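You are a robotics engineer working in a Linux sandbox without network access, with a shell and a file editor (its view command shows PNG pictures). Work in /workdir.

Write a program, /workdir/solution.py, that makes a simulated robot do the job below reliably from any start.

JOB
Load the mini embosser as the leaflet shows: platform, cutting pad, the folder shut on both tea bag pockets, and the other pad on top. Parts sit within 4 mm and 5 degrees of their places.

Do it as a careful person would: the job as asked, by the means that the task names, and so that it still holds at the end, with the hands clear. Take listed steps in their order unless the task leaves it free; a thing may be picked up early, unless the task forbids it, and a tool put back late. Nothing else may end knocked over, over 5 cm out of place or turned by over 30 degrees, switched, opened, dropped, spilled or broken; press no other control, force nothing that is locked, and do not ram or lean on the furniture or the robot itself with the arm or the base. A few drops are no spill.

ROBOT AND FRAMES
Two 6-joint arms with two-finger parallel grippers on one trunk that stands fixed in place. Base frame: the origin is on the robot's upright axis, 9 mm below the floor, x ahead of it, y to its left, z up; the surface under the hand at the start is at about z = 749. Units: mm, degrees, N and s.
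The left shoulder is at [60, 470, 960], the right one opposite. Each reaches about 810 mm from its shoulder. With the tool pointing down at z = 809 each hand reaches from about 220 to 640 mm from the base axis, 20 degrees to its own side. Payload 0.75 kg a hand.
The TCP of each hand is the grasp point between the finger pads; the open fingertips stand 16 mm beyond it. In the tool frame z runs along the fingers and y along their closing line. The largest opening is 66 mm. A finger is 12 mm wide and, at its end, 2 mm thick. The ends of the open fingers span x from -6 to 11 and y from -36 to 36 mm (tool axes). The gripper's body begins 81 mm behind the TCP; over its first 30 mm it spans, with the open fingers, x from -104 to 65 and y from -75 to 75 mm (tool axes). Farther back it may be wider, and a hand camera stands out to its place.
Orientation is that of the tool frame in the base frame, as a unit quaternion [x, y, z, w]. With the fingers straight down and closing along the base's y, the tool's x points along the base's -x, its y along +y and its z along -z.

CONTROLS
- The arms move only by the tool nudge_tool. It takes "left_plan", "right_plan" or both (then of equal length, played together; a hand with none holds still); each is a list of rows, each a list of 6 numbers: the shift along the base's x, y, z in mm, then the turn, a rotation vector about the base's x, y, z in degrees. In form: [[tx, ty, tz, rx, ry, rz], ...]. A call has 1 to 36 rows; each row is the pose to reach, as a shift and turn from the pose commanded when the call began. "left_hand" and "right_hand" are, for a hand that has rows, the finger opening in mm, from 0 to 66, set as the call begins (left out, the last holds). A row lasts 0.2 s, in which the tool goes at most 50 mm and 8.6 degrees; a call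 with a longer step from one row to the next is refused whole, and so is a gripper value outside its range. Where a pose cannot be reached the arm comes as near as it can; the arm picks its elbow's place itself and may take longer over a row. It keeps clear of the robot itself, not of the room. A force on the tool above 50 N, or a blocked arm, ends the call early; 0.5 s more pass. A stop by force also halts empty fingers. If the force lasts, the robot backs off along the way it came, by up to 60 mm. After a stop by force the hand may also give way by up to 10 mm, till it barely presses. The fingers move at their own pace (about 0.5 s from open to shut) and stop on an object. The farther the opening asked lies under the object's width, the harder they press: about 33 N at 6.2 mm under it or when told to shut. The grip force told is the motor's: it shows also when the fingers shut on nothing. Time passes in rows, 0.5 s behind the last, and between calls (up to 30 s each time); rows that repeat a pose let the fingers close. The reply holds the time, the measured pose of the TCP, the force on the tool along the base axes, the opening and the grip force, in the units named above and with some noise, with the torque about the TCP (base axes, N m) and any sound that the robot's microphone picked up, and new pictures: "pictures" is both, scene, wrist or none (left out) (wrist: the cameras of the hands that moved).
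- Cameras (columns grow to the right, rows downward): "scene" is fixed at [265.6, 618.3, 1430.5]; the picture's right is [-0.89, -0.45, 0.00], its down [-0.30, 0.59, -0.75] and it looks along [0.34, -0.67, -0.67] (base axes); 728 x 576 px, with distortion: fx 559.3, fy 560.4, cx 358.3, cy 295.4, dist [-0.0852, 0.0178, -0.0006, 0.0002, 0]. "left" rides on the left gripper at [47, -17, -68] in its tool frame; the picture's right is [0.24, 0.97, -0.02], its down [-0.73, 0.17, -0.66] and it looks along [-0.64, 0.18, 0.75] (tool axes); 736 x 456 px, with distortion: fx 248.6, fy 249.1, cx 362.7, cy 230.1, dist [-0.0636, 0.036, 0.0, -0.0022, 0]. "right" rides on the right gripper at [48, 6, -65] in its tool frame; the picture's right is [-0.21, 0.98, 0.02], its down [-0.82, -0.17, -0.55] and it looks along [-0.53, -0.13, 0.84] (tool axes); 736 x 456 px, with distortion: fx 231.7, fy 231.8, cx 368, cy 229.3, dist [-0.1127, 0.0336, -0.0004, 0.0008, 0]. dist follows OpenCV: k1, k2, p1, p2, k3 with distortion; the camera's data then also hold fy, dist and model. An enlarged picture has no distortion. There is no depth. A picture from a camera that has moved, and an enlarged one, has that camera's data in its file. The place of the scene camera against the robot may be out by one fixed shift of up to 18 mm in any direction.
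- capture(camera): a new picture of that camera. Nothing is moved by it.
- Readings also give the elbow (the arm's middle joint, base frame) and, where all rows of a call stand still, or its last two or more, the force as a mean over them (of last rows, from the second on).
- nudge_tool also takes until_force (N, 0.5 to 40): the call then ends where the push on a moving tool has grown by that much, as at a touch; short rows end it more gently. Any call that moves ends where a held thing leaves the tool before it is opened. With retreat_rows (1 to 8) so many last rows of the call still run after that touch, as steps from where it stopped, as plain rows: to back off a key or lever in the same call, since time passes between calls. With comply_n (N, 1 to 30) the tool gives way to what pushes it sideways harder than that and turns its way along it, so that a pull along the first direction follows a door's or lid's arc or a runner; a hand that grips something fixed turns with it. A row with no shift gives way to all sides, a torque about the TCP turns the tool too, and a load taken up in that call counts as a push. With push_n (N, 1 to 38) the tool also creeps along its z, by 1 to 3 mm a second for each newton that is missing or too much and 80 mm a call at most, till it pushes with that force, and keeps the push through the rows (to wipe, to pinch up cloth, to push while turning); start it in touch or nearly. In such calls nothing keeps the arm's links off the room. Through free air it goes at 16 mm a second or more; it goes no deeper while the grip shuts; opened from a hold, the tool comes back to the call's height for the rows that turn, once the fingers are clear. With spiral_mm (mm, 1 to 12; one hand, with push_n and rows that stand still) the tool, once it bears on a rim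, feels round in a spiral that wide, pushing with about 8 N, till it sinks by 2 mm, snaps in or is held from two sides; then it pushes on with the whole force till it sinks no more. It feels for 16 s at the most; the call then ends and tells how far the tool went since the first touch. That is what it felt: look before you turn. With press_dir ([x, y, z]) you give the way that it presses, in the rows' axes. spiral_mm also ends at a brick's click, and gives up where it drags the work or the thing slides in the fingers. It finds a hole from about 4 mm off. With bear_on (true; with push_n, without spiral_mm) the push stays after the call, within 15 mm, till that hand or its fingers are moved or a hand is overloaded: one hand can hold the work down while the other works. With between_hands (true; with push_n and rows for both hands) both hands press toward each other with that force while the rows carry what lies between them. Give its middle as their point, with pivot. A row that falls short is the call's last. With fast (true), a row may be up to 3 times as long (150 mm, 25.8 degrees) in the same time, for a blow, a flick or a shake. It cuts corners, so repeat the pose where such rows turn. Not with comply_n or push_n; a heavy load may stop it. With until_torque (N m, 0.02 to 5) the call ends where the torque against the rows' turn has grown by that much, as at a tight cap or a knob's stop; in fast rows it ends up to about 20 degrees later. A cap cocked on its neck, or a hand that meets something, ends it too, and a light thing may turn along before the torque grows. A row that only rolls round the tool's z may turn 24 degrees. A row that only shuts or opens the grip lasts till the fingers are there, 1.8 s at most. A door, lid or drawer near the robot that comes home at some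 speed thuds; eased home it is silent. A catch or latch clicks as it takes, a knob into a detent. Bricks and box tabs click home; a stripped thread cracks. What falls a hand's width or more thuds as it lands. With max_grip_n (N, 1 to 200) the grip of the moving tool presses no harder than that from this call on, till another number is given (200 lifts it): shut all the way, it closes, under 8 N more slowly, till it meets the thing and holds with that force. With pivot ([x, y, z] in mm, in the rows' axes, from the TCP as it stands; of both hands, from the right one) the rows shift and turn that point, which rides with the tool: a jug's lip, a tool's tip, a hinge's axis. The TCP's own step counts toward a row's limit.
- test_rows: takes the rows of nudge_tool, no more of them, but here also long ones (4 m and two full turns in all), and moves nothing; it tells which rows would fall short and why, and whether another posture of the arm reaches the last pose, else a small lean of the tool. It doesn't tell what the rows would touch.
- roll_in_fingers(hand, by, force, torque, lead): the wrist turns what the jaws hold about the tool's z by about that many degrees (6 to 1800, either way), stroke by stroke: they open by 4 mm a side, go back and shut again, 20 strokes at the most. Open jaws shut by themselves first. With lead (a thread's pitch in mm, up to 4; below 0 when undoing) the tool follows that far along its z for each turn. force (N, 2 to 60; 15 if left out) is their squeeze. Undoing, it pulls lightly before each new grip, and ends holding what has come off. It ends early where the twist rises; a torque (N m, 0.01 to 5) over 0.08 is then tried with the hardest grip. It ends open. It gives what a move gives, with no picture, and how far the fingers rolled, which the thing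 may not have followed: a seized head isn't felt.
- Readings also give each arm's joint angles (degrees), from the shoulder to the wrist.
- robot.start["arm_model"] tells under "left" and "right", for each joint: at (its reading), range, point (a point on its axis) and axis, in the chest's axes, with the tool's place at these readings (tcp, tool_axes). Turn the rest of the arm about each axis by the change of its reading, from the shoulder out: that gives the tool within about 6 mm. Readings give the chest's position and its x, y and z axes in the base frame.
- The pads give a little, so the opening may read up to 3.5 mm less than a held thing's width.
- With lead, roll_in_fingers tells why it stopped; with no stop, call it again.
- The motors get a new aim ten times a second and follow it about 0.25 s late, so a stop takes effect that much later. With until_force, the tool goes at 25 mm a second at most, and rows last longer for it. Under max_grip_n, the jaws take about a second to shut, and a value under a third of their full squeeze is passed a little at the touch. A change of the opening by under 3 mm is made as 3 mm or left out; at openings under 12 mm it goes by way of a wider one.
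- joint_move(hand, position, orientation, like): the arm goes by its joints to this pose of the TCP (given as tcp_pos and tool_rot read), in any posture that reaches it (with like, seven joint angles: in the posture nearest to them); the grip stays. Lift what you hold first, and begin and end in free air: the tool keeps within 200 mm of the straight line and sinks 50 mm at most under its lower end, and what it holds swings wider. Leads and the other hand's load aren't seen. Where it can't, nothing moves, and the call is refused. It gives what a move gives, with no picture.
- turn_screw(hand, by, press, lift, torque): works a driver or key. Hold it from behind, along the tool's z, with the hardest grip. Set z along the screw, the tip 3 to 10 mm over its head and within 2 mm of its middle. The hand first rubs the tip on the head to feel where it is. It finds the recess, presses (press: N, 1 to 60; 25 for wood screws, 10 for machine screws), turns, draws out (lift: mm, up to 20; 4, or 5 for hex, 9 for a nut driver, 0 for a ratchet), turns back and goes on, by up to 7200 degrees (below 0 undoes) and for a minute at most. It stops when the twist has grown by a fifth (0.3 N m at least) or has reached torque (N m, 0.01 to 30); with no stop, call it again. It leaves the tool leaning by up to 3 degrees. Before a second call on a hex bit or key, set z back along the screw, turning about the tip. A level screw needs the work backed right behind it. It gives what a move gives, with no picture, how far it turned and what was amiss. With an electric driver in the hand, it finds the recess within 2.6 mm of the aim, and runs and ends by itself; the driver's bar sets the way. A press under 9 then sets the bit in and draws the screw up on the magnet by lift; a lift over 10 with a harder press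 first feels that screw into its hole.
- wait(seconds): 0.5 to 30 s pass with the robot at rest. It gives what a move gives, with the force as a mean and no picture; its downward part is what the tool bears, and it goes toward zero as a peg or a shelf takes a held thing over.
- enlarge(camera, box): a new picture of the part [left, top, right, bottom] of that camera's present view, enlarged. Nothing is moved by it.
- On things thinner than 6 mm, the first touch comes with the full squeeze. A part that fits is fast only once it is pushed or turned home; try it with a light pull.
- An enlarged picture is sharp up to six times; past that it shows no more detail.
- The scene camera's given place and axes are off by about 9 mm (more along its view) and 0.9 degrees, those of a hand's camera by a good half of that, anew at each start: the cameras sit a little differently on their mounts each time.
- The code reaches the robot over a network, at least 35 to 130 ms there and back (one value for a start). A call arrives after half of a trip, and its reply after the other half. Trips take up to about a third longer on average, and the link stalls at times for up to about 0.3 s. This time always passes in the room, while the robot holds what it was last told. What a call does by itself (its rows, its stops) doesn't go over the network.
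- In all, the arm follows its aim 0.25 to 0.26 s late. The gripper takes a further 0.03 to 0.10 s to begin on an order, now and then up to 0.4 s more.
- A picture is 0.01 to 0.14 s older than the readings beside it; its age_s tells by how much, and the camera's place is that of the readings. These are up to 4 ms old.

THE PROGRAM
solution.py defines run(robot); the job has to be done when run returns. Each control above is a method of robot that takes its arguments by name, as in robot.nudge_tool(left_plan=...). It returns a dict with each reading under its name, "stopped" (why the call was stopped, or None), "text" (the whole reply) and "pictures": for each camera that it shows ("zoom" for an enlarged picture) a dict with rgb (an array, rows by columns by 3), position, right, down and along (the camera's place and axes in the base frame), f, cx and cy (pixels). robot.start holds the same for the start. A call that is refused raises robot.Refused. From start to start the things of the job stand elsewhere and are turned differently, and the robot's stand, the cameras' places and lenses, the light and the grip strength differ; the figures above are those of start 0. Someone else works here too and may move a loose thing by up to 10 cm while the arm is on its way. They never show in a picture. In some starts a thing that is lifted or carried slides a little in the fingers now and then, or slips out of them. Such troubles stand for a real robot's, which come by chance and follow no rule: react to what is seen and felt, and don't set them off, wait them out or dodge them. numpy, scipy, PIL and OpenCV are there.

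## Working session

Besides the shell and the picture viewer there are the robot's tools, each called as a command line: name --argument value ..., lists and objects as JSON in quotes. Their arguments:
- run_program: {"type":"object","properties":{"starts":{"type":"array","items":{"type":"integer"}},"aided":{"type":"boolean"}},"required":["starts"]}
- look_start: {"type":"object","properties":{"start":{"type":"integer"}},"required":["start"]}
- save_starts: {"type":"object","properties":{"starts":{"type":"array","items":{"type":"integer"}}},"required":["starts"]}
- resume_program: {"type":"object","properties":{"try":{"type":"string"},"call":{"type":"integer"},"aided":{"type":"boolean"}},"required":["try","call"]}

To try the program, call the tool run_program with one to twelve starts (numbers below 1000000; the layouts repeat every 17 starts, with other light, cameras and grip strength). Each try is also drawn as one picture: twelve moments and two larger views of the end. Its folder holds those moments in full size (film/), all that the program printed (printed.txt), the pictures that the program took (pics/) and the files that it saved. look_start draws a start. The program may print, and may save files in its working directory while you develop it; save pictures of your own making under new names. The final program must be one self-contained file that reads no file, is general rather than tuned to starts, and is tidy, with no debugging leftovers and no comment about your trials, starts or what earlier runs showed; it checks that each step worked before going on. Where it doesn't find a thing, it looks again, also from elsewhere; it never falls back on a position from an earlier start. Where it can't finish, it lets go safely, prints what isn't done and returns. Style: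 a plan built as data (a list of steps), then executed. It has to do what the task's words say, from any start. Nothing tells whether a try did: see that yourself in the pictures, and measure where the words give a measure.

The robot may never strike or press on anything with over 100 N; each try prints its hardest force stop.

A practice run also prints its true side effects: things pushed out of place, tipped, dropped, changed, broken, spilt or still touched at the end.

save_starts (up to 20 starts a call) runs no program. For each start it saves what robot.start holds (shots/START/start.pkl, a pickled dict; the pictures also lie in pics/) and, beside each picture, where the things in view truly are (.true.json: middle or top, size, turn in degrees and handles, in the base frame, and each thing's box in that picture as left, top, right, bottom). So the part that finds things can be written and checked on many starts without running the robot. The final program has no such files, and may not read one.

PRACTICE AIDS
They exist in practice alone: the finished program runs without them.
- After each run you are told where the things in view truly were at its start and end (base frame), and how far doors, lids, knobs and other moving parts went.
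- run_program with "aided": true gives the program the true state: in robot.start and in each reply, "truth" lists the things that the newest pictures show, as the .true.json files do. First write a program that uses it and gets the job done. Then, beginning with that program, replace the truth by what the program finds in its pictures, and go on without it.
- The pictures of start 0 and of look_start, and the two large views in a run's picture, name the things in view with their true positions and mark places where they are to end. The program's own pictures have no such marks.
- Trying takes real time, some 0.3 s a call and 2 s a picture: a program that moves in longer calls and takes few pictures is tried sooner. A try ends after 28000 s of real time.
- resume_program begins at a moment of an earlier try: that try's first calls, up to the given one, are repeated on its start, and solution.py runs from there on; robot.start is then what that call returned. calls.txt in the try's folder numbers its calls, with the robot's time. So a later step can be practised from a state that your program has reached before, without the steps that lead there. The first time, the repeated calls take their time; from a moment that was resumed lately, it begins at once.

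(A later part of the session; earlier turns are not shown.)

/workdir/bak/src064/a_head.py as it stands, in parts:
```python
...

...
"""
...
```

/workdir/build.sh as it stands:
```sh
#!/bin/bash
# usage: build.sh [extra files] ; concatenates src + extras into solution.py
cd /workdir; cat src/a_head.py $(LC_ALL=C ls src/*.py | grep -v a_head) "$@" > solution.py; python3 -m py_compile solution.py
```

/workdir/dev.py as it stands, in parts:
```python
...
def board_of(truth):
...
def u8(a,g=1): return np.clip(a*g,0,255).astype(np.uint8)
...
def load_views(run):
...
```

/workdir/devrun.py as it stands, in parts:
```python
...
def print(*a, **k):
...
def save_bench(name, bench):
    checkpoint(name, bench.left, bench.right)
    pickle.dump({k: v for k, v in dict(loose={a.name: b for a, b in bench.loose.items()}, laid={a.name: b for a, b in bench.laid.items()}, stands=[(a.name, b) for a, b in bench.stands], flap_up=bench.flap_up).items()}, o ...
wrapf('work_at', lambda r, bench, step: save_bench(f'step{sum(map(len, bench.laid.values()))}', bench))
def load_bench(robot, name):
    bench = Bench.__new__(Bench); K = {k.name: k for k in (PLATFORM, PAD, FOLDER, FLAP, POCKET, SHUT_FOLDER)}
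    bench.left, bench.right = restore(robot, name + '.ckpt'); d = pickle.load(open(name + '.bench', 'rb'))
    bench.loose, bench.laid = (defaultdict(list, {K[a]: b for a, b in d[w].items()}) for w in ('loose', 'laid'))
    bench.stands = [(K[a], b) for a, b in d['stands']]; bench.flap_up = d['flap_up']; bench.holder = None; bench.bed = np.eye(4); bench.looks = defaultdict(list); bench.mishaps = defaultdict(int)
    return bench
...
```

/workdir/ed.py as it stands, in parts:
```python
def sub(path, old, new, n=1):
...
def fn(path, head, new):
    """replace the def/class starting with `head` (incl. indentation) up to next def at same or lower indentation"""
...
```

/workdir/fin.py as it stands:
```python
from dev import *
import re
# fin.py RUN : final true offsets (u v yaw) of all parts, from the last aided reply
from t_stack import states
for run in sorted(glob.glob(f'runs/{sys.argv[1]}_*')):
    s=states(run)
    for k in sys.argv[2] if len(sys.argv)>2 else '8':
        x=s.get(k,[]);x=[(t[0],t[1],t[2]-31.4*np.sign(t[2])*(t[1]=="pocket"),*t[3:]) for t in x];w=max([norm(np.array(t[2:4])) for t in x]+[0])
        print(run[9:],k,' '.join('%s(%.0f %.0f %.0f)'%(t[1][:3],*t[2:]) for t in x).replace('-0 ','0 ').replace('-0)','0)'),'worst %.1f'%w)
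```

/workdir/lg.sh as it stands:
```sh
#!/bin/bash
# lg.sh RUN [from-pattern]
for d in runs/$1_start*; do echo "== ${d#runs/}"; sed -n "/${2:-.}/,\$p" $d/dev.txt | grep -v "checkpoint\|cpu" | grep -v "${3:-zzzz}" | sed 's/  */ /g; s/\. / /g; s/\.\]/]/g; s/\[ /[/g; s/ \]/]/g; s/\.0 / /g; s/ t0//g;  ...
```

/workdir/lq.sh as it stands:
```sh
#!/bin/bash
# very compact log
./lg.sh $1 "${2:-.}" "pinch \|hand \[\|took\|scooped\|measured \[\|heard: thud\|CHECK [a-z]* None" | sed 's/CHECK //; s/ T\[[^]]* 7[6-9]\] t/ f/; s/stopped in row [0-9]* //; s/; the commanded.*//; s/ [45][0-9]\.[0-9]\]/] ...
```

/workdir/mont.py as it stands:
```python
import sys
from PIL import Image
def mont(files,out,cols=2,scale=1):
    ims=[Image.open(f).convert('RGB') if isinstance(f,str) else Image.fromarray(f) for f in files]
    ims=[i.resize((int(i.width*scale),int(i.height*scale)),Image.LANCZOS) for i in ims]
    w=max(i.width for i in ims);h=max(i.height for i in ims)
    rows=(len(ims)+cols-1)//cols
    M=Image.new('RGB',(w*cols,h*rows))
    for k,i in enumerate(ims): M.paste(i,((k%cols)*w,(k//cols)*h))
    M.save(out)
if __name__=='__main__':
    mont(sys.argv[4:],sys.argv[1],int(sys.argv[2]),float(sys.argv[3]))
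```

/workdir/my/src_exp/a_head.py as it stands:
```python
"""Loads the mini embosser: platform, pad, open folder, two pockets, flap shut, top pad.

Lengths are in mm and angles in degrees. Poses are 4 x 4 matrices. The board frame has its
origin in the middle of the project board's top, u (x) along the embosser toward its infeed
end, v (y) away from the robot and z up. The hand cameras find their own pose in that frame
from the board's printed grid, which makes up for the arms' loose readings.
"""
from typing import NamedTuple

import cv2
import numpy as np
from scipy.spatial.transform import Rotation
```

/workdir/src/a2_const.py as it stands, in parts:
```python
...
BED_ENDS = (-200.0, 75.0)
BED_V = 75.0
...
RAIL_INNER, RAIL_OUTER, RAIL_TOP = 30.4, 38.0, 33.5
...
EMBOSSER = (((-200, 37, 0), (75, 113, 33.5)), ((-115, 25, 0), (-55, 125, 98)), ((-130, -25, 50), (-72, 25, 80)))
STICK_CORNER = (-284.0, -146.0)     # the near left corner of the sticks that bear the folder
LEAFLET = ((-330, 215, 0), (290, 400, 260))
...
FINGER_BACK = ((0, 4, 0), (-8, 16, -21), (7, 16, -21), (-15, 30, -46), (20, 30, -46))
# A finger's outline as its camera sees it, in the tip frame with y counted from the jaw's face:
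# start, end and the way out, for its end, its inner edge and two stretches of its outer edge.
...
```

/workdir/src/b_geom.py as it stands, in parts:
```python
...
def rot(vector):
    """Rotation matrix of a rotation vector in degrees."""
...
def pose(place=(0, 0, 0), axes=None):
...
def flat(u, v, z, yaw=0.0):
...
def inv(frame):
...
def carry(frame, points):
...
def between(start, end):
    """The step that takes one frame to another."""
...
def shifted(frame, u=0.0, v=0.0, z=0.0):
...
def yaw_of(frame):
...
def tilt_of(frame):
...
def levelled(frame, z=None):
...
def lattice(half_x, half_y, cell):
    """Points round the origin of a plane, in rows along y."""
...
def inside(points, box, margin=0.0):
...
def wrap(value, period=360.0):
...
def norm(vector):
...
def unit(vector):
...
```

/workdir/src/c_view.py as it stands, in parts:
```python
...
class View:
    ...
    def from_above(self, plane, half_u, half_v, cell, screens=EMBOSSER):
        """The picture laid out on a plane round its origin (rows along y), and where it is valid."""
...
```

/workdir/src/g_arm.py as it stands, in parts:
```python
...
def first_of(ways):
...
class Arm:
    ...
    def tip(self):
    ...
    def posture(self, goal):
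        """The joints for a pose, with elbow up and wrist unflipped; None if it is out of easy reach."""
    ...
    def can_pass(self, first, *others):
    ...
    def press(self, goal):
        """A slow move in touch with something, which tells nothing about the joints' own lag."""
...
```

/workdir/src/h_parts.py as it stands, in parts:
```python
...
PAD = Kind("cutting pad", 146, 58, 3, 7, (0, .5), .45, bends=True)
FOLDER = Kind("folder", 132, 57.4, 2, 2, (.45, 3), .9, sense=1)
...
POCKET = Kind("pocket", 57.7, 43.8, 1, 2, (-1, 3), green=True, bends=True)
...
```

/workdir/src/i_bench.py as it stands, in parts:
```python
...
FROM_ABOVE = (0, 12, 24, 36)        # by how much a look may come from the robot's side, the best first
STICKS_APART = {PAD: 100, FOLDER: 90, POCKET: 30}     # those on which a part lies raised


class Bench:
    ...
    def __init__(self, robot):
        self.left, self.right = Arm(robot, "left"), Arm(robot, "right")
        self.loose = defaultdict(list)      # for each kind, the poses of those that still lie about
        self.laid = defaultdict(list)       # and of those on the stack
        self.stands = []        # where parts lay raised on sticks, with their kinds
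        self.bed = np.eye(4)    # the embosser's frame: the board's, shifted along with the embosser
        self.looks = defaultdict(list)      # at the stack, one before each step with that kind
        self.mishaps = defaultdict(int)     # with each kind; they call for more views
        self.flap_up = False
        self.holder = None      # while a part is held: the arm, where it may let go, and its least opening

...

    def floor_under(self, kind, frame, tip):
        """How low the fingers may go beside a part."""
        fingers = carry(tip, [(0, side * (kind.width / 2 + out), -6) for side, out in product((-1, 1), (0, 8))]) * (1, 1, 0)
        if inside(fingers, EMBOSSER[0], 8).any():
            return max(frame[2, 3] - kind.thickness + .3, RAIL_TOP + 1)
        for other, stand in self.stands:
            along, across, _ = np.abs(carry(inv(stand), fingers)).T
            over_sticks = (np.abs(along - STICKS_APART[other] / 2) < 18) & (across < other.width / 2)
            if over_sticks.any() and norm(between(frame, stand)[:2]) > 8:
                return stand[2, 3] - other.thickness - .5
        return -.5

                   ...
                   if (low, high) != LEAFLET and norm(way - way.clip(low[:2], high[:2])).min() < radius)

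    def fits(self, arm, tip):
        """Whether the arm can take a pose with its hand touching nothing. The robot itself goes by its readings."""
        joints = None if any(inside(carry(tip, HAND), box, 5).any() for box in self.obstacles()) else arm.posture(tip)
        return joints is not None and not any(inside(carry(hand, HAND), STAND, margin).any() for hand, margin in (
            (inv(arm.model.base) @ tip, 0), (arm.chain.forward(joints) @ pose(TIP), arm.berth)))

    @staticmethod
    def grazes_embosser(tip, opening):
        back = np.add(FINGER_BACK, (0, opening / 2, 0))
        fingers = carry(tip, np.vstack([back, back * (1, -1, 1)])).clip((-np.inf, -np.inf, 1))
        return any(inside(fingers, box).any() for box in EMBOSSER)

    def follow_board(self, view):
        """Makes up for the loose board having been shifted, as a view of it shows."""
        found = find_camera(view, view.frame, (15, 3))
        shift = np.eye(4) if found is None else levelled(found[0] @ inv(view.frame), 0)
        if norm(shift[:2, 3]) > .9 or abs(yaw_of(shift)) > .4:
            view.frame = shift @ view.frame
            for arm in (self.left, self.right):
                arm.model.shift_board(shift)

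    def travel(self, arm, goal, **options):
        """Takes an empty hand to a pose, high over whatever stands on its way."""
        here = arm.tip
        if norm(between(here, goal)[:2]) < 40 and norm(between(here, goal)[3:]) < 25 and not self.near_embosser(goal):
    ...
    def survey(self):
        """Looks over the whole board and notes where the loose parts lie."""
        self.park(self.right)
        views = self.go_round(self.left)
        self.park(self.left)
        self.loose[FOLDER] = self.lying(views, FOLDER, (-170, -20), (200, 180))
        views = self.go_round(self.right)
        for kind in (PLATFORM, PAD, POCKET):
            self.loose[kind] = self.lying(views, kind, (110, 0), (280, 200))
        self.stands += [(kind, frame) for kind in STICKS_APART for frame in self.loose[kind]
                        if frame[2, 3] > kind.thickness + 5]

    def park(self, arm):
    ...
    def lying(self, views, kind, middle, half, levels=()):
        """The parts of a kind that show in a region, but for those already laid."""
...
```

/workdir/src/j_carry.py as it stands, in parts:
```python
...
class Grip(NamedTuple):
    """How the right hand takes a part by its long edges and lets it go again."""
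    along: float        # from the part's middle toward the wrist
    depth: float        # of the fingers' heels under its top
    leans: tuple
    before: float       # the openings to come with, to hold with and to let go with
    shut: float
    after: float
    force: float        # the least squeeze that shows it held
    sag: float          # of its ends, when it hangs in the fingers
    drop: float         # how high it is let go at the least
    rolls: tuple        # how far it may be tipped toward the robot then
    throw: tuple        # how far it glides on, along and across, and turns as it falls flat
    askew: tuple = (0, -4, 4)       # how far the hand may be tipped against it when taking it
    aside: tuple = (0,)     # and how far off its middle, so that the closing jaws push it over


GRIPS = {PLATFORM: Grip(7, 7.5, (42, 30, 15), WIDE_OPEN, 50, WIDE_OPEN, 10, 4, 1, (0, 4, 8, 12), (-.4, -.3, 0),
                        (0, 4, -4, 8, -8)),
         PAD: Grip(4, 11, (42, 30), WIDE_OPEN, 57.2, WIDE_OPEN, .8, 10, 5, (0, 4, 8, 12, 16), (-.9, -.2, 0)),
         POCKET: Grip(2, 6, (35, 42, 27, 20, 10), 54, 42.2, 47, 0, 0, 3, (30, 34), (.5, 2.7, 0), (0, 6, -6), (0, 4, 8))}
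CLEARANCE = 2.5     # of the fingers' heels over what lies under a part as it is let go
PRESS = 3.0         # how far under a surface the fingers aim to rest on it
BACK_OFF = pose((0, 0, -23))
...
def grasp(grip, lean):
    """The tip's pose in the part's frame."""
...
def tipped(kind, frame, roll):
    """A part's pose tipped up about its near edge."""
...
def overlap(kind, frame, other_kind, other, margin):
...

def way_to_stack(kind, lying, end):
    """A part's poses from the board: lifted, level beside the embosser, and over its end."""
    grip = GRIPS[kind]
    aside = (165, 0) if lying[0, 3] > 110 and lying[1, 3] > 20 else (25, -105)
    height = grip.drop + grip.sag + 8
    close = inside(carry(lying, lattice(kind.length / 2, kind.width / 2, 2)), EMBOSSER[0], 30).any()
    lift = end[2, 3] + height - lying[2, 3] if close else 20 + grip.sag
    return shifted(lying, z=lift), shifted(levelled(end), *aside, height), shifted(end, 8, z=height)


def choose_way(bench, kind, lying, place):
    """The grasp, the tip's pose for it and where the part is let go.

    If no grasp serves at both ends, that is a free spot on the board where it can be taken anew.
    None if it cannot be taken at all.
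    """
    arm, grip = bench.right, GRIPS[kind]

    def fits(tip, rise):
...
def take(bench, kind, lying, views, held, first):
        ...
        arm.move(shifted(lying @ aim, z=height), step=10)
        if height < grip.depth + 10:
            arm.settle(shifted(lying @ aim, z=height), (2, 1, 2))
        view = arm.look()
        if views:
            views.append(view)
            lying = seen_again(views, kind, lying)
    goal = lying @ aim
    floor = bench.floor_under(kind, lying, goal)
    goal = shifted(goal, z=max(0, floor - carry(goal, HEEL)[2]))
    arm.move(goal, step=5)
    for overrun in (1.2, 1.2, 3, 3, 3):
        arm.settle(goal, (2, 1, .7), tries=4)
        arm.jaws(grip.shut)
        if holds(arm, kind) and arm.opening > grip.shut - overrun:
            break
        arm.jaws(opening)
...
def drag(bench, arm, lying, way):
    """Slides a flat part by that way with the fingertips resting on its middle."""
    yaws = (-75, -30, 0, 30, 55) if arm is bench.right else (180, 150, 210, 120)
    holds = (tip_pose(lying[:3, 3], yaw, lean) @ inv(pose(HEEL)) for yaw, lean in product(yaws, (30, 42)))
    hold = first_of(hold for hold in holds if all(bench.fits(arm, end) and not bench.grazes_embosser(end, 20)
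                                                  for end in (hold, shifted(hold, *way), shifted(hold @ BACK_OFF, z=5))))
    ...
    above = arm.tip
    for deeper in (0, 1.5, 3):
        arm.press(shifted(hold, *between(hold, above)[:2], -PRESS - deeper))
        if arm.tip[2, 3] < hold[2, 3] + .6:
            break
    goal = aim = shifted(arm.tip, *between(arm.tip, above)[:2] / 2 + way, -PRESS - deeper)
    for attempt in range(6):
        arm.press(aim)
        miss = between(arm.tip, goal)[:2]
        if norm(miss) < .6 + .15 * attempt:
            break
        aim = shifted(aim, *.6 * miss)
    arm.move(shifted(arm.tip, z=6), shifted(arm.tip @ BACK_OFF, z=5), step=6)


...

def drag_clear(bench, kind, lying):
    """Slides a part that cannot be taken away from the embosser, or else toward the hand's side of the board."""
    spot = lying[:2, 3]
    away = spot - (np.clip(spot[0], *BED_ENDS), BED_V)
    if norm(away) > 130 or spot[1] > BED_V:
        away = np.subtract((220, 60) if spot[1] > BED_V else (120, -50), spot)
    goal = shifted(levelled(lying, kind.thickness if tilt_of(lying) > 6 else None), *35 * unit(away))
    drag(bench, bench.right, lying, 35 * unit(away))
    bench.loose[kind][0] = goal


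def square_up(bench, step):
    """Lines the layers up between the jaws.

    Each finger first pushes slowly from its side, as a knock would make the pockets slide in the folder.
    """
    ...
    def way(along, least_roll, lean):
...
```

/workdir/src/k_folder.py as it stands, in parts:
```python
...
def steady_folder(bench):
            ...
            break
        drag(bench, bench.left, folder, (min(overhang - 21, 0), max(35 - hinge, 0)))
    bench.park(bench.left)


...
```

```bash
cd /workdir; python3 - <<'EOF'
from ed import *
sub('j_', 'PRESS = 3.0 ', 'PRESS = 6.5 ')
sub('j_', '''    for deeper in (0, 1.5, 3):
        arm.press(shifted(hold, *between(hold, above)[:2], -PRESS - deeper))
        if arm.tip[2, 3] < hold[2, 3] + .6:
            break
    goal = aim = shifted(arm.tip, *between(arm.tip, above)[:2] / 2 + way, -PRESS - deeper)''', '''    for depth in (PRESS, PRESS + 2, PRESS + 4):
        arm.press(shifted(hold, *between(hold, above)[:2], -depth))
        if arm.tip[2, 3] < hold[2, 3] + .6:
            break
    goal = aim = shifted(arm.tip, *between(arm.tip, above)[:2] / 2 + way, -depth)''')
sub('k_', '''        drag(bench, bench.left, folder, (min(overhang - 21, 0), max(35 - hinge, 0)))''', '''        way = min(overhang - 21, 0), max(32 - hinge, 0)
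        drag(bench, bench.left, shifted(folder, v=-way[1] / 4), way)''')
EOF
./build.sh devlog.py devrun.py
```

```text
(no output)
```

run_program --starts '[100,110]' --aided true

```text
start 100: the program ran to its end; ended at 2288 s after 723 calls; force stops 1, the hardest at 50 N; side effects: none; picture: runs/082_start100/film.png
truly, at the start (base frame, mm): mini platform middle [622.0, -311.0, 757.0], turned -168.0 degrees; mini cutting pad middle [475.0, -256.0, 762.0], turned -90.0 degrees; mini embossing folder middle [347.0, 195.0, 763.0], turned 106.0 degrees; small tea bag pocket middle [358.0, 37.0, 761.0], turned -84.0 degrees; small tea bag pocket middle [356.0, -52.0, 759.0], turned -75.0 degrees; mini cutting pad middle [372.0, -258.0, 762.0], turned -88.0 degrees; mini folder flap middle [293.0, 179.0, 763.0], turned to 180.0 degrees (shut 0.0, open 180.0); grey project board middle [469.0, -36.0, 750.0], turned -89.0 degrees; mini crank middle [522.0, 56.0, 816.0], turned to -0.0 degrees (shut 0.0, open 360.0); mini embosser middle [543.0, 27.0, 799.0], turned -89.0 degrees
truly, at the end (base frame, mm): mini platform middle [521.0, 7.0, 787.0], turned -93.0 degrees; mini cutting pad middle [521.0, 6.0, 795.0], turned -92.0 degrees; mini embossing folder middle [520.0, 6.0, 798.0], turned -93.0 degrees; small tea bag pocket middle [441.0, -173.0, 751.0], turned 177.0 degrees; small tea bag pocket middle [520.0, 40.0, 800.0], turned -91.0 degrees; mini cutting pad middle [328.0, -210.0, 761.0], turned -94.0 degrees; mini folder flap middle [551.0, 4.0, 828.0], turned to 91.2 degrees (shut 0.0, open 180.0); grey project board middle [446.0, 25.0, 750.0], turned -92.0 degrees; mini crank middle [504.0, 114.0, 816.0], turned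 to -2.8 degrees (shut 0.0, open 360.0); mini embosser middle [524.0, 84.0, 799.0], turned -92.0 degrees; leaflet middle [773.0, -14.0, 871.0], turned -80.0 degrees
truly, parts that move: mini folder flap turns from 0 (shut) to 180 (open) degrees: 180 at the start, 90.1 to 180 on the way, 91.2 at the end; mini crank turns from 0 (shut) to 360 (open) degrees: -0 at the start, -2.8 to -0 on the way, -2.8 at the end; mini roller turns from 0 (shut) to 360 (open) degrees: -0 at the start, -2.8 to -0 on the way, -2.8 at the end

start 110: the program ran to its end; ended at 558 s after 255 calls; force stops 0; side effects: none; picture: runs/082_start110/film.png
truly, at the start (base frame, mm): mini platform middle [656.0, -372.0, 762.0], turned -68.0 degrees; mini cutting pad middle [506.0, -302.0, 767.0], turned -89.0 degrees; mini embossing folder middle [368.0, 149.0, 769.0], turned -102.0 degrees; small tea bag pocket middle [383.0, -11.0, 766.0], turned -83.0 degrees; small tea bag pocket middle [387.0, -126.0, 766.0], turned -91.0 degrees; mini cutting pad middle [403.0, -306.0, 767.0], turned -87.0 degrees; mini folder flap middle [424.0, 137.0, 769.0], turned to 180.0 degrees (shut 0.0, open 180.0); mini crank middle [546.0, 11.0, 822.0], turned to -0.0 degrees (shut 0.0, open 360.0); grey project board middle [495.0, -82.0, 756.0], turned -88.0 degrees; mini embosser middle [568.0, -18.0, 805.0], turned -88.0 degrees; mini roller middle [567.0, 5.0, 775.0], turned to -0.0 degrees (shut 0.0, open 360.0)
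truly, at the end (base frame, mm): mini platform middle [571.0, -95.0, 792.0], turned -88.0 degrees; mini cutting pad middle [571.0, -96.0, 809.0], turned -88.0 degrees; mini embossing folder middle [571.0, -95.0, 803.0], turned -86.0 degrees; small tea bag pocket middle [572.0, -126.0, 805.0], turned -87.0 degrees; small tea bag pocket middle [569.0, -65.0, 805.0], turned -91.0 degrees; mini cutting pad middle [571.0, -95.0, 801.0], turned -88.0 degrees; mini folder flap middle [571.0, -95.0, 807.0], turned to -0.0 degrees (shut 0.0, open 180.0); grey project board middle [495.0, -83.0, 756.0], turned -88.0 degrees; mini crank middle [546.0, 11.0, 822.0], turned to -0.3 degrees (shut 0.0, open 360.0); mini embosser middle [568.0, -18.0, 805.0], turned -88.0 degrees; leaflet middle [809.0, -63.0, 876.0], turned -84.0 degrees
truly, parts that move: mini folder flap turns from 0 (shut) to 180 (open) degrees: 180 at the start, -0 to 180 on the way, -0 at the end; mini crank turns from 0 (shut) to 360 (open) degrees: -0 at the start, -0.3 to -0 on the way, -0.3 at the end; mini roller turns from 0 (shut) to 360 (open) degrees: -0 at the start, -0.3 to -0 on the way, -0.3 at the end
```

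```bash
cd /workdir && ./lq.sh 082; python3 fin.py 082 8
```

```text
== 082_start100|[28] slid [-232.6 -127 15.1] -164.9 [-12] T[-245 -87 13] -166 |[45] slid|[90] platform [14.6 74.6] -0.1 T[15 75] 0 |[111] pad [15.5 75] 0 T[16 75] 0 |[156] folder [15.4 75.2] 0 T[15 74] 0 f 90.7 |[179] pocket [-17.9 74.7] 1.3 T[-18 74] 1 f 90.7 |[193] P the pocket is not in the hand|[216] slid|[235] slid|[255] slid|[260] P the pocket lies where it cannot be taken|[288] P the pocket is not in the hand|[314] slid|[331] slid|[349] slid|[353] P the pocket lies where it cannot be taken|[377] slid|[395] slid|[411] !! (right hand): the arm was blocked (hand on something outside)|[411] P the right arm did not get there: (right hand): the arm was blocked (hand on so|[437] slid|[454] slid|[470] !! (right hand): the held thing left the tool|[501] slid|[522] slid|[543] slid|[549] P the pocket lies where it cannot be taken|[571] slid|[589] slid|[607] slid|[611] P the pocket lies where it cannot be taken|[633] slid|[649] !! (right hand): the arm was blocked (hand on something outside)|[649] P the right arm did not get there: (right hand): the arm was blocked (hand on so|[673] !! (right hand): the force on the tool passed its limit at 50 N (the readings are fr|[673] P the right arm did not get there: (right hand): the force on the tool passed it|[697] slid|[712] !! (right hand): the arm was blocked (hand on something outside)|[712] P the right arm did not get there: (right hand): the arm was blocked (hand on so|[722] P the outer pocket in the folder; the folder shut; the layers squared up|
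== 082_start110|[29] slid [-235.6 -118.1 14.9] -13.7 [-8 0] T[-243 -118 13] -14 |[81] platform [15.8 75.2] 0.3 T[16 76] 0 |[102] pad [14.5 75] 0 T[16 76] 0 |[143] folder [15.4 76.1] 0.4 T[16 76] 0 f 92.3 |[169] pocket [-15.3 74.8] -4.6 T[-14 76] -5 f 92.3 |[192] pocket [46.5 73.9] -0.8 T[47 73] -1 f 92.3 |[205] shut folder [15.4 76.9] -0.4 T[16 76] -1 |[219] shut folder [15.4 76.4] -0.4 T[16 76] 0 |[219] misfit [0 0.3 -2.8] 1.07 0.5|[225] pushed 44 1.9|[233] pushed -44 -2.4|[235] misfit [0 0.3 0.2] 0.52 0.5|[254] pad [16 76] 0 T[17 75] 0 T[16 76] 2 |
start100 8  worst 0.0
start110 8 pla(0 0 0) pad(0 0 0) fol(0 0 2) poc(1 -1 -3) poc(-1 0 1) pad(1 0 0) worst 1.1
```

```bash
cd /workdir && grep -n "took pocket\|hand \[" runs/082_start100/dev.txt | tail -8 | cut -c1-170; grep "took pocket" runs/072_start100/dev.txt | cut -c1-170; cat > t_g2.py <<'EOF'
from dev import *
V,d=load_views(sys.argv[1]);a,b=map(int,sys.argv[2:4]);B0=inv(board_of(d['start']['truth']));B=B0;last=None
for c,n,r in d['replies']:
    if any('board' in t['name'] for t in r.get('truth') or []): B=inv(board_of(r['truth']))
    if a<=c<=b and 'right_tcp_pos' in r:
        s=[(carry(B,t['centre']).round().astype(int).tolist(),round(wrap(t['yaw']-yaw_of(inv(B)))),t.get('tilt')) for t in r['truth'] if sys.argv[4] in t['name'] and carry(B,t['centre'])[2]<40],(B0@inv(B))[:2,3].round().tolist()
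        if s!=last: print(c,carry(B,r['right_tcp_pos']).round(),r['right_opening'],np.round(r['right_force']),*s)
        last=s
EOF
python3 t_g2.py 082_start100 179 415 pocket; cat sh2.py | head -20
```

```text
31:[174]  hand [0. 0. 0.] droop 0 [-15.4  69.1  75.2] -0.1 t30 TRUE[-16.  67.  79.] 0.0 t31 
34:[191] took pocket [ -54.1 -104.5    9.6] 20.6 t13 TRUE[ -55. -104.   11.] 19.0 t1  open 41.9 0.2 held [-5.25  0.    0.69]
35:[192]  hand [-1.  0.  0.] droop 0 [ -52.9 -105.    29.8] 20.8 t15 TRUE[ -55. -103.   10.] 20.0 t15 
43:[282] took pocket [ 30.1 -55.9   0.2] -61.1 t0 TRUE[ 30. -56.   4.] -61.0 t1  open 42.4 1.2 held [-7.07  0.   -0.43]
44:[283]  hand [-4.  0.  0.] droop 0 [ 31.3 -58.3  15.7] -60.7 t1 TRUE[ 29. -55.  20.] -61.0 t1 
60:[470] took pocket [173.3 -40.7   0.1] -92.5 t0 TRUE[170. -41.   4.] -92.0 t2  open 41.9 0.2 held [-5.96  0.   -0.6 ]
61:[471]  hand [-5.5  0.   0. ] droop 0 [174.6 -48.   13.7] -92.3 t1 TRUE[171. -43.  17.] -92.0 t2 
62:[477]  hand [0. 0. 0.] droop 0 [255.2  79.4   9.7] 0.1 t1 TRUE[247.  79.  14.] 0.0 t1 
[271] took pocket [ -94.8 -108.5    9.1] -8.3 t18 TRUE[ -97. -107.   15.] -8.0 t18  open 42.1 0.2 held [-4.57  0.   -2.31]
[293] took pocket [  14.  -112.6    7.7] 13.7 t15 TRUE[  12. -114.   13.] 14.0 t15  open 42.1 0.6 held [-2.15  0.   -4.44]
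179 [ 45.  72. 131.] 65.9 [-15.  -8.   1.] [([-55, -105, 10], 20, 16)] [-0.0, -0.0]
189 [ -46. -105.   23.] 40.8 [11. 11. -9.] [([-56, -103, 11], 19, 1)] [-0.0, -0.0]
190 [ -46. -105.   23.] 53.7 [ 9.  8. -7.] [([-56, -102, 11], 19, 15)] [-0.0, -0.0]
191 [ -46. -105.   23.] 41.9 [ 8.  7. -9.] [([-55, -104, 11], 19, 1)] [-0.0, -0.0]
192 [ -45. -105.   42.] 41.9 [ 9. 11. -9.] [([-55, -103, 10], 20, 15)] [-0.0, -0.0]
210 [ -50. -103.   28.] 11.6 [ -7. -13.   3.] [([-55, -103, 10], 19, 9)] [-0.0, -0.0]
211 [ -53. -100.   26.] 11.6 [ -6. -11.  10.] [([-58, -101, 11], 19, 0)] [-0.0, -0.0]
212 [-53. -99.  26.] 11.6 [ 0.  2. 11.] [([-59, -100, 11], 19, 0)] [-0.0, -0.0]
214 [-20. -90.  16.] 11.6 [ 5. 14. -5.] [([-26, -93, 1], 13, 0)] [-0.0, -0.0]
215 [-18. -90.  16.] 11.6 [ 6. 15. -5.] [([-24, -93, 1], 13, 0)] [-0.0, -0.0]
216 [ -14. -102.   39.] 11.6 [ 7. 13. -8.] [([-23, -92, 1], 13, 0)] [-0.0, -0.0]
226 [-20. -88.  16.] 11.6 [ -6. -10.   9.] [([-26, -91, 1], 13, 0)] [-0.0, -0.0]
227 [-21. -88.  16.] 11.6 [ 1.  3. 12.] [([-27, -90, 1], 13, 0)] [-0.0, -0.0]
229 [  7. -78.  16.] 11.1 [ 4. 14. -1.] [([-5, -76, 1], -14, 0)] [-0.0, -0.0]
230 [  8. -77.  16.] 11.1 [ 5. 14. 11.] [([-4, -75, 1], -16, 0)] [-0.0, -0.0]
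231 [ 18. -78.  16.] 11.1 [ 4.  7. -2.] [([3, -68, 1], -39, 1)] [-0.0, -0.0]
232 [ 19. -78.  16.] 11.3 [-1. -6. 13.] [([4, -67, 1], -41, 1)] [-0.0, -0.0]
233 [ 17. -78.  16.] 11.9 [ -7. -14.  13.] [([3, -66, 1], -42, 0)] [-0.0, -0.0]
234 [ 16. -77.  16.] 11.9 [ 1. -1. 14.] [([3, -67, 1], -42, 0)] [-0.0, -0.0]
246 [  7. -64.  16.] 11.9 [ -6. -11.   9.] [([0, -65, 1], -42, 0)] [-0.0, -0.0]
247 [  7. -63.  16.] 11.9 [-3. -5. 11.] [([-1, -64, 1], -42, 0)] [-0.0, -0.0]
249 [ 37. -57.  16.] 11.3 [ 6. 13. -3.] [([21, -56, 1], -55, 2)] [-0.0, -0.0]
250 [ 37. -56.  16.] 11.1 [ 6. 11. 10.] [([21, -55, 1], -54, 0)] [-0.0, -0.0]
251 [ 40. -57.  16.] 11.1 [ 7. 13.  7.] [([24, -55, 1], -57, 1)] [-0.0, -0.0]
252 [ 43. -57.  16.] 11.1 [ 8. 12.  7.] [([26, -55, 1], -59, 1)] [-0.0, -0.0]
253 [ 44. -58.  16.] 11.1 [ 9. 13.  8.] [([28, -55, 1], -60, 0)] [-0.0, -0.0]
254 [ 45. -58.  16.] 11.6 [8. 6. 8.] [([30, -56, 1], -61, 0)] [-0.0, -0.0]
280 [ 33. -51.  16.] 40.5 [-0. -1.  4.] [([31, -57, 5], -61, 0)] [-0.0, -0.0]
281 [ 34. -50.  16.] 54.3 [7. 6. 2.] [([31, -56, 1], -61, 0)] [-0.0, -0.0]
282 [ 33. -50.  16.] 42.4 [8. 9. 2.] [([30, -56, 4], -61, 1)] [-0.0, -0.0]
283 [ 32. -49.  32.] 42.4 [ 4.  3. -6.] [([29, -55, 20], -61, 1)] [-0.0, -0.0]
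284 [103.  -4.  32.] 42.4 [14. 12. -5.] [([96, -7, 20], -165, 1)] [-0.0, -0.0]
285 [180.  43.  32.] 42.4 [16.  9. -5.] [([177, 46, 20], 91, 0)] [-0.0, -0.0]
286 [249.  80.  35.] 42.4 [-15.  -4.   3.] [([250, 79, 22], 0, 0)] [-0.0, -0.0]
287 [249.  80.  28.] 42.1 [4. 1. 4.] [([250, 79, 1], 0, 0)] [-0.0, -0.0]
308 [252.  79.  14.] 11.6 [-10.  -4.  11.] [([248, 84, 1], 0, 0)] [-0.0, -0.0]
310 [253.  80.  14.] 11.9 [-3. -3. 12.] [([249, 85, 1], -1, 0)] [-0.0, -0.0]
311 [231.  70.  14.] 12.4 [ 8. -1. 10.] [([226, 74, 1], -1, 0)] [-0.0, -0.0]
312 [228.  65.  14.] 12.4 [ 6. -2. 13.] [([222, 69, 2], -2, 0)] [-0.0, -0.0]
313 [226.  61.  15.] 12.4 [ 7. -1.  9.] [([220, 64, 1], -4, 0)] [-0.0, -0.0]
314 [229.  49.  41.] 11.6 [10.  6. -9.] [([220, 63, 1], -3, 0)] [-0.0, -0.0]
324 [223.  64.  14.] 11.9 [-10.  -4.  10.] [([217, 68, 1], -3, 0)] [-0.0, -0.0]
325 [222.  65.  14.] 12.2 [-2. -2. 12.] [([217, 69, 1], -4, 0)] [-0.0, -0.0]
327 [201.  45.  15.] 11.9 [ 7.  2. -2.] [([195, 48, 1], -5, 0)] [-0.0, -0.0]
328 [201.  44.  15.] 12.2 [10.  3.  6.] [([194, 48, 1], -6, 0)] [-0.0, -0.0]
329 [201.  41.  16.] 11.9 [12.  5.  6.] [([195, 45, 1], -14, 0)] [-0.0, -0.0]
330 [201.  38.  15.] 11.9 [ 6.  2. 10.] [([195, 43, 1], -21, 0)] [-0.0, -0.0]
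331 [205.  27.  40.] 11.9 [ 9.  4. -9.] [([196, 43, 1], -22, 0)] [-0.0, -0.0]
340 [199.  48.  19.] 11.9 [-8. -4. 11.] [([194, 47, 1], -22, 0)] [-0.0, -0.0]
341 [198.  48.  19.] 11.9 [ 2. -1. 10.] [([193, 47, 1], -22, 0)] [-0.0, -0.0]
342 [198.  49.  19.] 11.9 [-7. -0. 16.] [([193, 48, 1], -22, 0)] [-0.0, -0.0]
343 [225.  44.  25.] 11.9 [8. 9. 3.] [([204, 45, 1], -23, 0)] [-0.0, -0.0]
368 [210.  45.  15.] 11.6 [-7. -2. 13.] [([203, 47, 1], -22, 0)] [-0.0, -0.0]
369 [210.  47.  15.] 11.6 [-4. -2. 13.] [([203, 50, 1], -23, 0)] [-0.0, -0.0]
370 [210.  48.  14.] 11.6 [-5. -4. 14.] [([202, 51, 1], -23, 0)] [-0.0, -0.0]
371 [191.  29.  16.] 11.3 [ 8.  2. -4.] [([193, 40, 1], -45, 0)] [-0.0, -0.0]
372 [191.  28.  16.] 11.1 [ 7. -4.  9.] [([194, 39, 1], -47, 0)] [-0.0, -0.0]
373 [191.  26.  16.] 10.8 [13.  1.  5.] [([195, 37, 1], -50, 1)] [-0.0, -0.0]
374 [192.  26.  16.] 11.1 [16.  1.  6.] [([196, 36, 1], -52, 2)] [-0.0, -0.0]
375 [191.  24.  16.] 10.8 [13. -3.  7.] [([197, 34, 1], -56, 1)] [-0.0, -0.0]
376 [191.  22.  16.] 10.5 [10. -5.  9.] [([198, 30, 1], -60, 1)] [-0.0, -0.0]
377 [194.  11.  42.] 11.6 [10.  6. -8.] [([199, 30, 1], -61, 0)] [-0.0, -0.0]
387 [203.  31.  15.] 11.6 [-10.  -4.  12.] [([197, 33, 1], -61, 0)] [-0.0, -0.0]
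388 [203.  33.  15.] 11.6 [-2. -1. 13.] [([196, 35, 1], -60, 0)] [-0.0, -0.0]
389 [191.  20.  16.] 10.5 [ 9. -6.  7.] [([197, 28, 1], -78, 0)] [-0.0, -0.0]
390 [191.  18.  16.] 10.3 [19. -6.  6.] [([196, 26, 1], -79, 0)] [-0.0, -0.0]
391 [190.  14.  17.] 9.2 [ 18. -12.   7.] [([197, 22, 1], -81, 0)] [-0.0, -0.0]
392 [190.  13.  17.] 9.2 [ 18. -16.   7.] [([197, 20, 1], -82, 0)] [-0.0, -0.0]
393 [190.  11.  17.] 8.1 [  8. -28.  12.] [([197, 19, 1], -82, 0)] [-0.0, -0.0]
394 [190.  12.  17.] 8.1 [  5. -32.  19.] [([197, 19, 1], -83, 0)] [-0.0, -1.0]
405 [199.  24.  19.] 12.4 [-10.  -5.  12.] [([196, 23, 1], -83, 0)] [-0.0, -1.0]
406 [187.  13.  19.] 11.1 [12. -7.  8.] [([195, 17, 1], -91, 0)] [-0.0, -1.0]
407 [189.  11.  19.] 10.5 [ 17. -11.   5.] [([196, 17, 1], -90, 0)] [-1.0, -1.0]
408 [189.   9.  19.] 10.3 [ 19. -16.   7.] [([197, 15, 1], -91, 0)] [-1.0, -1.0]
409 [188.   7.  19.] 8.9 [  9. -28.  15.] [([197, 14, 1], -92, 0)] [-1.0, -1.0]
412 [196.   7.  19.] 22.1 [-3. -4.  5.] [([197, 14, 1], -92, 0)] [-3.0, 0.0]
from dev import *
# usage: sh2.py scale cols run:call ...
ims=[];C={}
for a in sys.argv[3:]:
    run,c=a.split(':')
    if run not in C: C[run]=load_views(run)
    V,d=C[run];l=min(V,key=lambda l:abs(l.call-int(c)));v=l()
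    im=u8(255*(v.rgb/255)**.7);cv2.putText(im,f'{run[4:]}:{v.call}',(5,28),0,.8,(255,0,0),2);ims.append(im)
mont(ims,'my/a.png',int(sys.argv[2]),float(sys.argv[1]))
```

```bash
cd /workdir; cat > t_sk.py <<'EOF'
from dev import *
ims=[]
for run in sys.argv[1:]:
    V,d=load_views(run)
    vs=[l for l in V if l.call>V[-1].call-45]
    acc=[]
    for l in vs:
        v=l()
        if v.frame[2,3]<150: continue
        c,ok=v.from_above(flat(90,-55,10),230,100,.7,());acc.append((ok.sum(),c*ok[...,None]))
    c=max(acc,key=lambda a:a[0])[1]
    im=np.ascontiguousarray(u8(255*(c/255)**.7)[::-1])
    P=lambda u,v:(int(round((u+140)/.7)),int(round((45-v)/.7)))
    for (u,v),a,h in (((220,3),100,25),((220,-100),100,25),((40,-110),30,18),((-75,-110),30,18)):
        for s in(-1,1): cv2.rectangle(im,P(u+s*a/2-4,v-h),P(u+s*a/2+4,v+h),(255,0,0),1)
    ims.append(im)
mont(ims,'my/a.png',2,1.)
EOF
python3 t_sk.py 072_start100 064_start99 072_start101 082_start110
```

```text
(no output)
```

View /workdir/my/a.png

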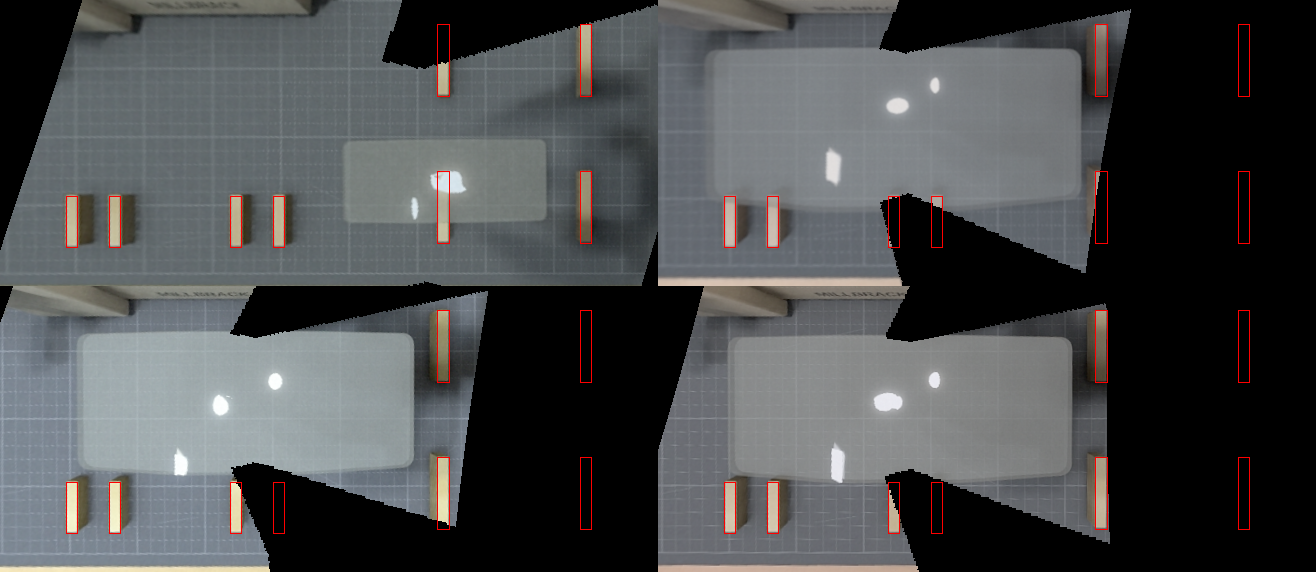

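```bash
cd /workdir && python3 - <<'EOF'
from ed import *
sub('a2', 'STICK_CORNER =', '''# The pairs of sticks that raise thin parts off the board: their middle, half their distance and half their length.
STANDS = {"cutting pad": ((220, 3, 50, 25), (220, -100, 50, 25)), "pocket": ((40, -110, 15, 18), (-75, -110, 15, 18))}
STICK_TOP = 10.0
STICKS = tuple(((u + side * apart - 4, v - half, 0), (u + side * apart + 4, v + half, STICK_TOP))
               for stands in STANDS.values() for u, v, apart, half in stands for side in (-1, 1))
STICK_CORNER =''')
sub('a2', '# A finger\'s outline as its camera', '''FINGER_END = ((6, 0), (3, 0), (0, 0), (-3, 0), (-6, 0), (-7, -4), (-8, -8), (-9, -12))     # its rim, as x and z
# A finger's outline as its camera''')
sub('i_', "STICKS_APART = {PAD: 100, FOLDER: 90, POCKET: 30}     # those on which a part lies raised\n", "")
sub('i_', "        self.stands = []        # where parts lay raised on sticks, with their kinds\n", "")
sub('i_', '''        self.stands += [(kind, frame) for kind in STICKS_APART for frame in self.loose[kind]
                        if frame[2, 3] > kind.thickness + 5]
''', '')
fn('i_', '    def floor_under(', '''
    @staticmethod
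    def floor_under(kind, frame, tip, margin):
        """How low the fingers may go beside a part."""
        fingers = carry(tip, [(x, side * (kind.width / 2 + out), z)
                              for (x, z), side, out in product(FINGER_END, (-1, 1), (2, 9))])
        if inside(fingers * (1, 1, 0), EMBOSSER[0], 4).any():
            return max(frame[2, 3] - kind.thickness + .3, RAIL_TOP + 1)
        on_stick = any(inside(fingers.clip((-np.inf, -np.inf, 1)), stick, margin).any() for stick in STICKS)
        return on_stick * STICK_TOP - .5
''')
sub('j_', "floor = bench.floor_under(kind, lying, goal)", "floor = bench.floor_under(kind, lying, goal, -.5)")
sub('j_', "    leans: tuple\n", "    bite: float         # the least depth with which it is carried over the embosser\n    leans: tuple\n")
sub('j_', "Grip(7, 7.5, (", "Grip(7, 7.5, 4, (")
sub('j_', "Grip(4, 11, (", "Grip(4, 11, 2, (")
sub('j_', "Grip(2, 6, (35, 42, 27, 20, 10), 54, 42.2, 47, 0, 0, 3, (30, 34), (.5, 2.7, 0), (0, 6, -6), (0, 4, 8))}", "Grip(2, 6, 4, (35, 42, 27, 20, 10), 54, 42.2, 47, 0, 0, 3, (30, 34), (.5, 2.7, 0),\n                      (0, 6, -6), (0, 4, -4, 8, -8))}")
sub('j_', '''def way_to_stack(''', '''def covered(kind, frame, boxes, margin):
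    """Those of the boxes that a part reaches over."""
    points = carry(levelled(frame, STICK_TOP / 2), lattice(kind.length / 2, kind.width / 2, 2))
    return {box for box in boxes if inside(points, box, margin).any()}


def way_to_stack(''')
sub('j_', '''    close = inside(carry(lying, lattice(kind.length / 2, kind.width / 2, 2)), EMBOSSER[0], 30).any()
    lift = end[2, 3] + height - lying[2, 3] if close else 20 + grip.sag''', '''    lift = end[2, 3] + height - lying[2, 3] if covered(kind, lying, EMBOSSER, 30) else 20 + grip.sag''')
fn('j_', 'def choose_way(', '''
def free_spots(bench, kind, lying):
    """Where a part may be set down on the board, its stands first."""
    others = [(other, frame) for other, frames in bench.loose.items() for frame in frames
              if other is not kind or norm(between(frame, lying)[:2]) > 30]
    stands = [flat(u, v, STICK_TOP + kind.thickness) for u, v, _, _ in STANDS.get(kind.name, ())]
    bare = [flat(u, v, kind.thickness) for u, v in ((255, 80), (55, -25), (-120, -55), (220, -48), (255, 120))]
    spots = sorted(stands, key=lambda stand: norm(between(stand, lying)[:2]))
    spots += [spot for spot in bare if not covered(kind, spot, STICKS, 5)]
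    return [spot for spot in spots if not any(overlap(kind, spot, other, frame, 10) for other, frame in others)]


def choose_way(bench, kind, lying, place):
    """The grasp, the tip's pose for it and where the part is let go.

    If no grasp serves at both ends, that is a free spot on the board where it can be taken anew.
    None if it cannot be taken at all.
    """
    arm, grip = bench.right, GRIPS[kind]

    def fits(tip, rise):
        return bench.fits(arm, tip) and arm.posture(shifted(tip, z=rise)) is not None

    short = place @ inv(flat(*grip.throw[:2], 0, grip.throw[2]))
    direct = [(lean, tipped(kind, short, roll)) for roll, lean in product(grip.rolls, grip.leans)]
    by_a_spot = [(lean, spot) for spot in free_spots(bench, kind, lying) for lean in (0, -12)]
    for askew, aside, (lean, end) in (way for ends in (direct, by_a_spot) for way in product(grip.askew, grip.aside, ends)):
        held = grasp(grip, lean)
        first = lying @ pose(held[:3, 3] + (0, aside, 0), rot((askew, 0, 0)) @ held[:3, :3])
        bite = max(lying[2, 3], kind.thickness) - bench.floor_under(kind, lying, first, 1.5)
        if bite < (grip.bite if lean > 0 else min(grip.bite, kind.thickness)) or bench.grazes_embosser(first, grip.before):
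            continue
        if (lean <= 0 or abs(yaw_of(lying)) < 100) and fits(first, 35) and fits(end @ held, grip.drop + 10):
            if lean <= 0 or arm.can_pass(first, *(stop @ held for stop in way_to_stack(kind, lying, end))):
                return held, first, end
    return None
''')
sub('j_', '''        if norm(miss) < .6 + .15 * attempt:
            break
        aim = shifted(aim, *.6 * miss)''', '''        aim = shifted(aim, *.6 * miss)
        if norm(miss) < .6 + .15 * attempt or norm(between(goal, aim)) > 14:
            break''')
fn('j_', 'def drag_clear(', '''
def drag_clear(bench, kind, lying):
    """Slides a part that cannot be taken away from the embosser, or else toward the hand's side of the board."""
    spot = lying[:2, 3]
    away = spot - (np.clip(spot[0], *BED_ENDS), BED_V)
    if norm(away) > 130 or spot[1] > BED_V:
        away = np.subtract((220, 60) if spot[1] > BED_V else (120, -50), spot)
    under = covered(kind, lying, STICKS + EMBOSSER, -2)
    ways = (far * rot((0, 0, side * turn))[:2, :2] @ unit(away)
            for turn, far, side in product(range(0, 181, 30), (35, 22), (1, -1)))
    way = first_of(way for way in ways
                   if all(covered(kind, shifted(lying, *way * share), STICKS + EMBOSSER, 0) <= under for share in (.5, 1)))
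    drag(bench, bench.right, lying, way)
    bench.loose[kind][0] = shifted(levelled(lying, kind.thickness if tilt_of(lying) > 6 else None), *way)
''')
sub('devrun.py', " stands=[(a.name, b) for a, b in bench.stands],", "")
sub('devrun.py', "bench.stands = [(K[a], b) for a, b in d['stands']]; ", "")
EOF
grep -n "stands" src/*.py | cut -c1-120; ./build.sh devlog.py devrun.py
```

```text
src/a2_const.py:16:               for stands in STANDS.values() for u, v, apart, half in stands for side in (-1, 1))
src/a2_const.py:27:# What stands out farthest from the hand, in the tip frame: a bracket, the camera, the jaws' rail.
src/h_parts.py:28:    """The flap's inner face when it stands open by that angle."""
src/h_parts.py:265:    """How the embosser stands against its plan, from the lip of its green cover and from its rails; 
src/i_bench.py:98:        """Takes an empty hand to a pose, high over whatever stands on its way."""
src/j_carry.py:64:    """Where a part may be set down on the board, its stands first."""
src/j_carry.py:67:    stands = [flat(u, v, STICK_TOP + kind.thickness) for u, v, _, _ in STANDS.get(kind.name, ())]
src/j_carry.py:69:    spots = sorted(stands, key=lambda stand: norm(between(stand, lying)[:2]))
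```

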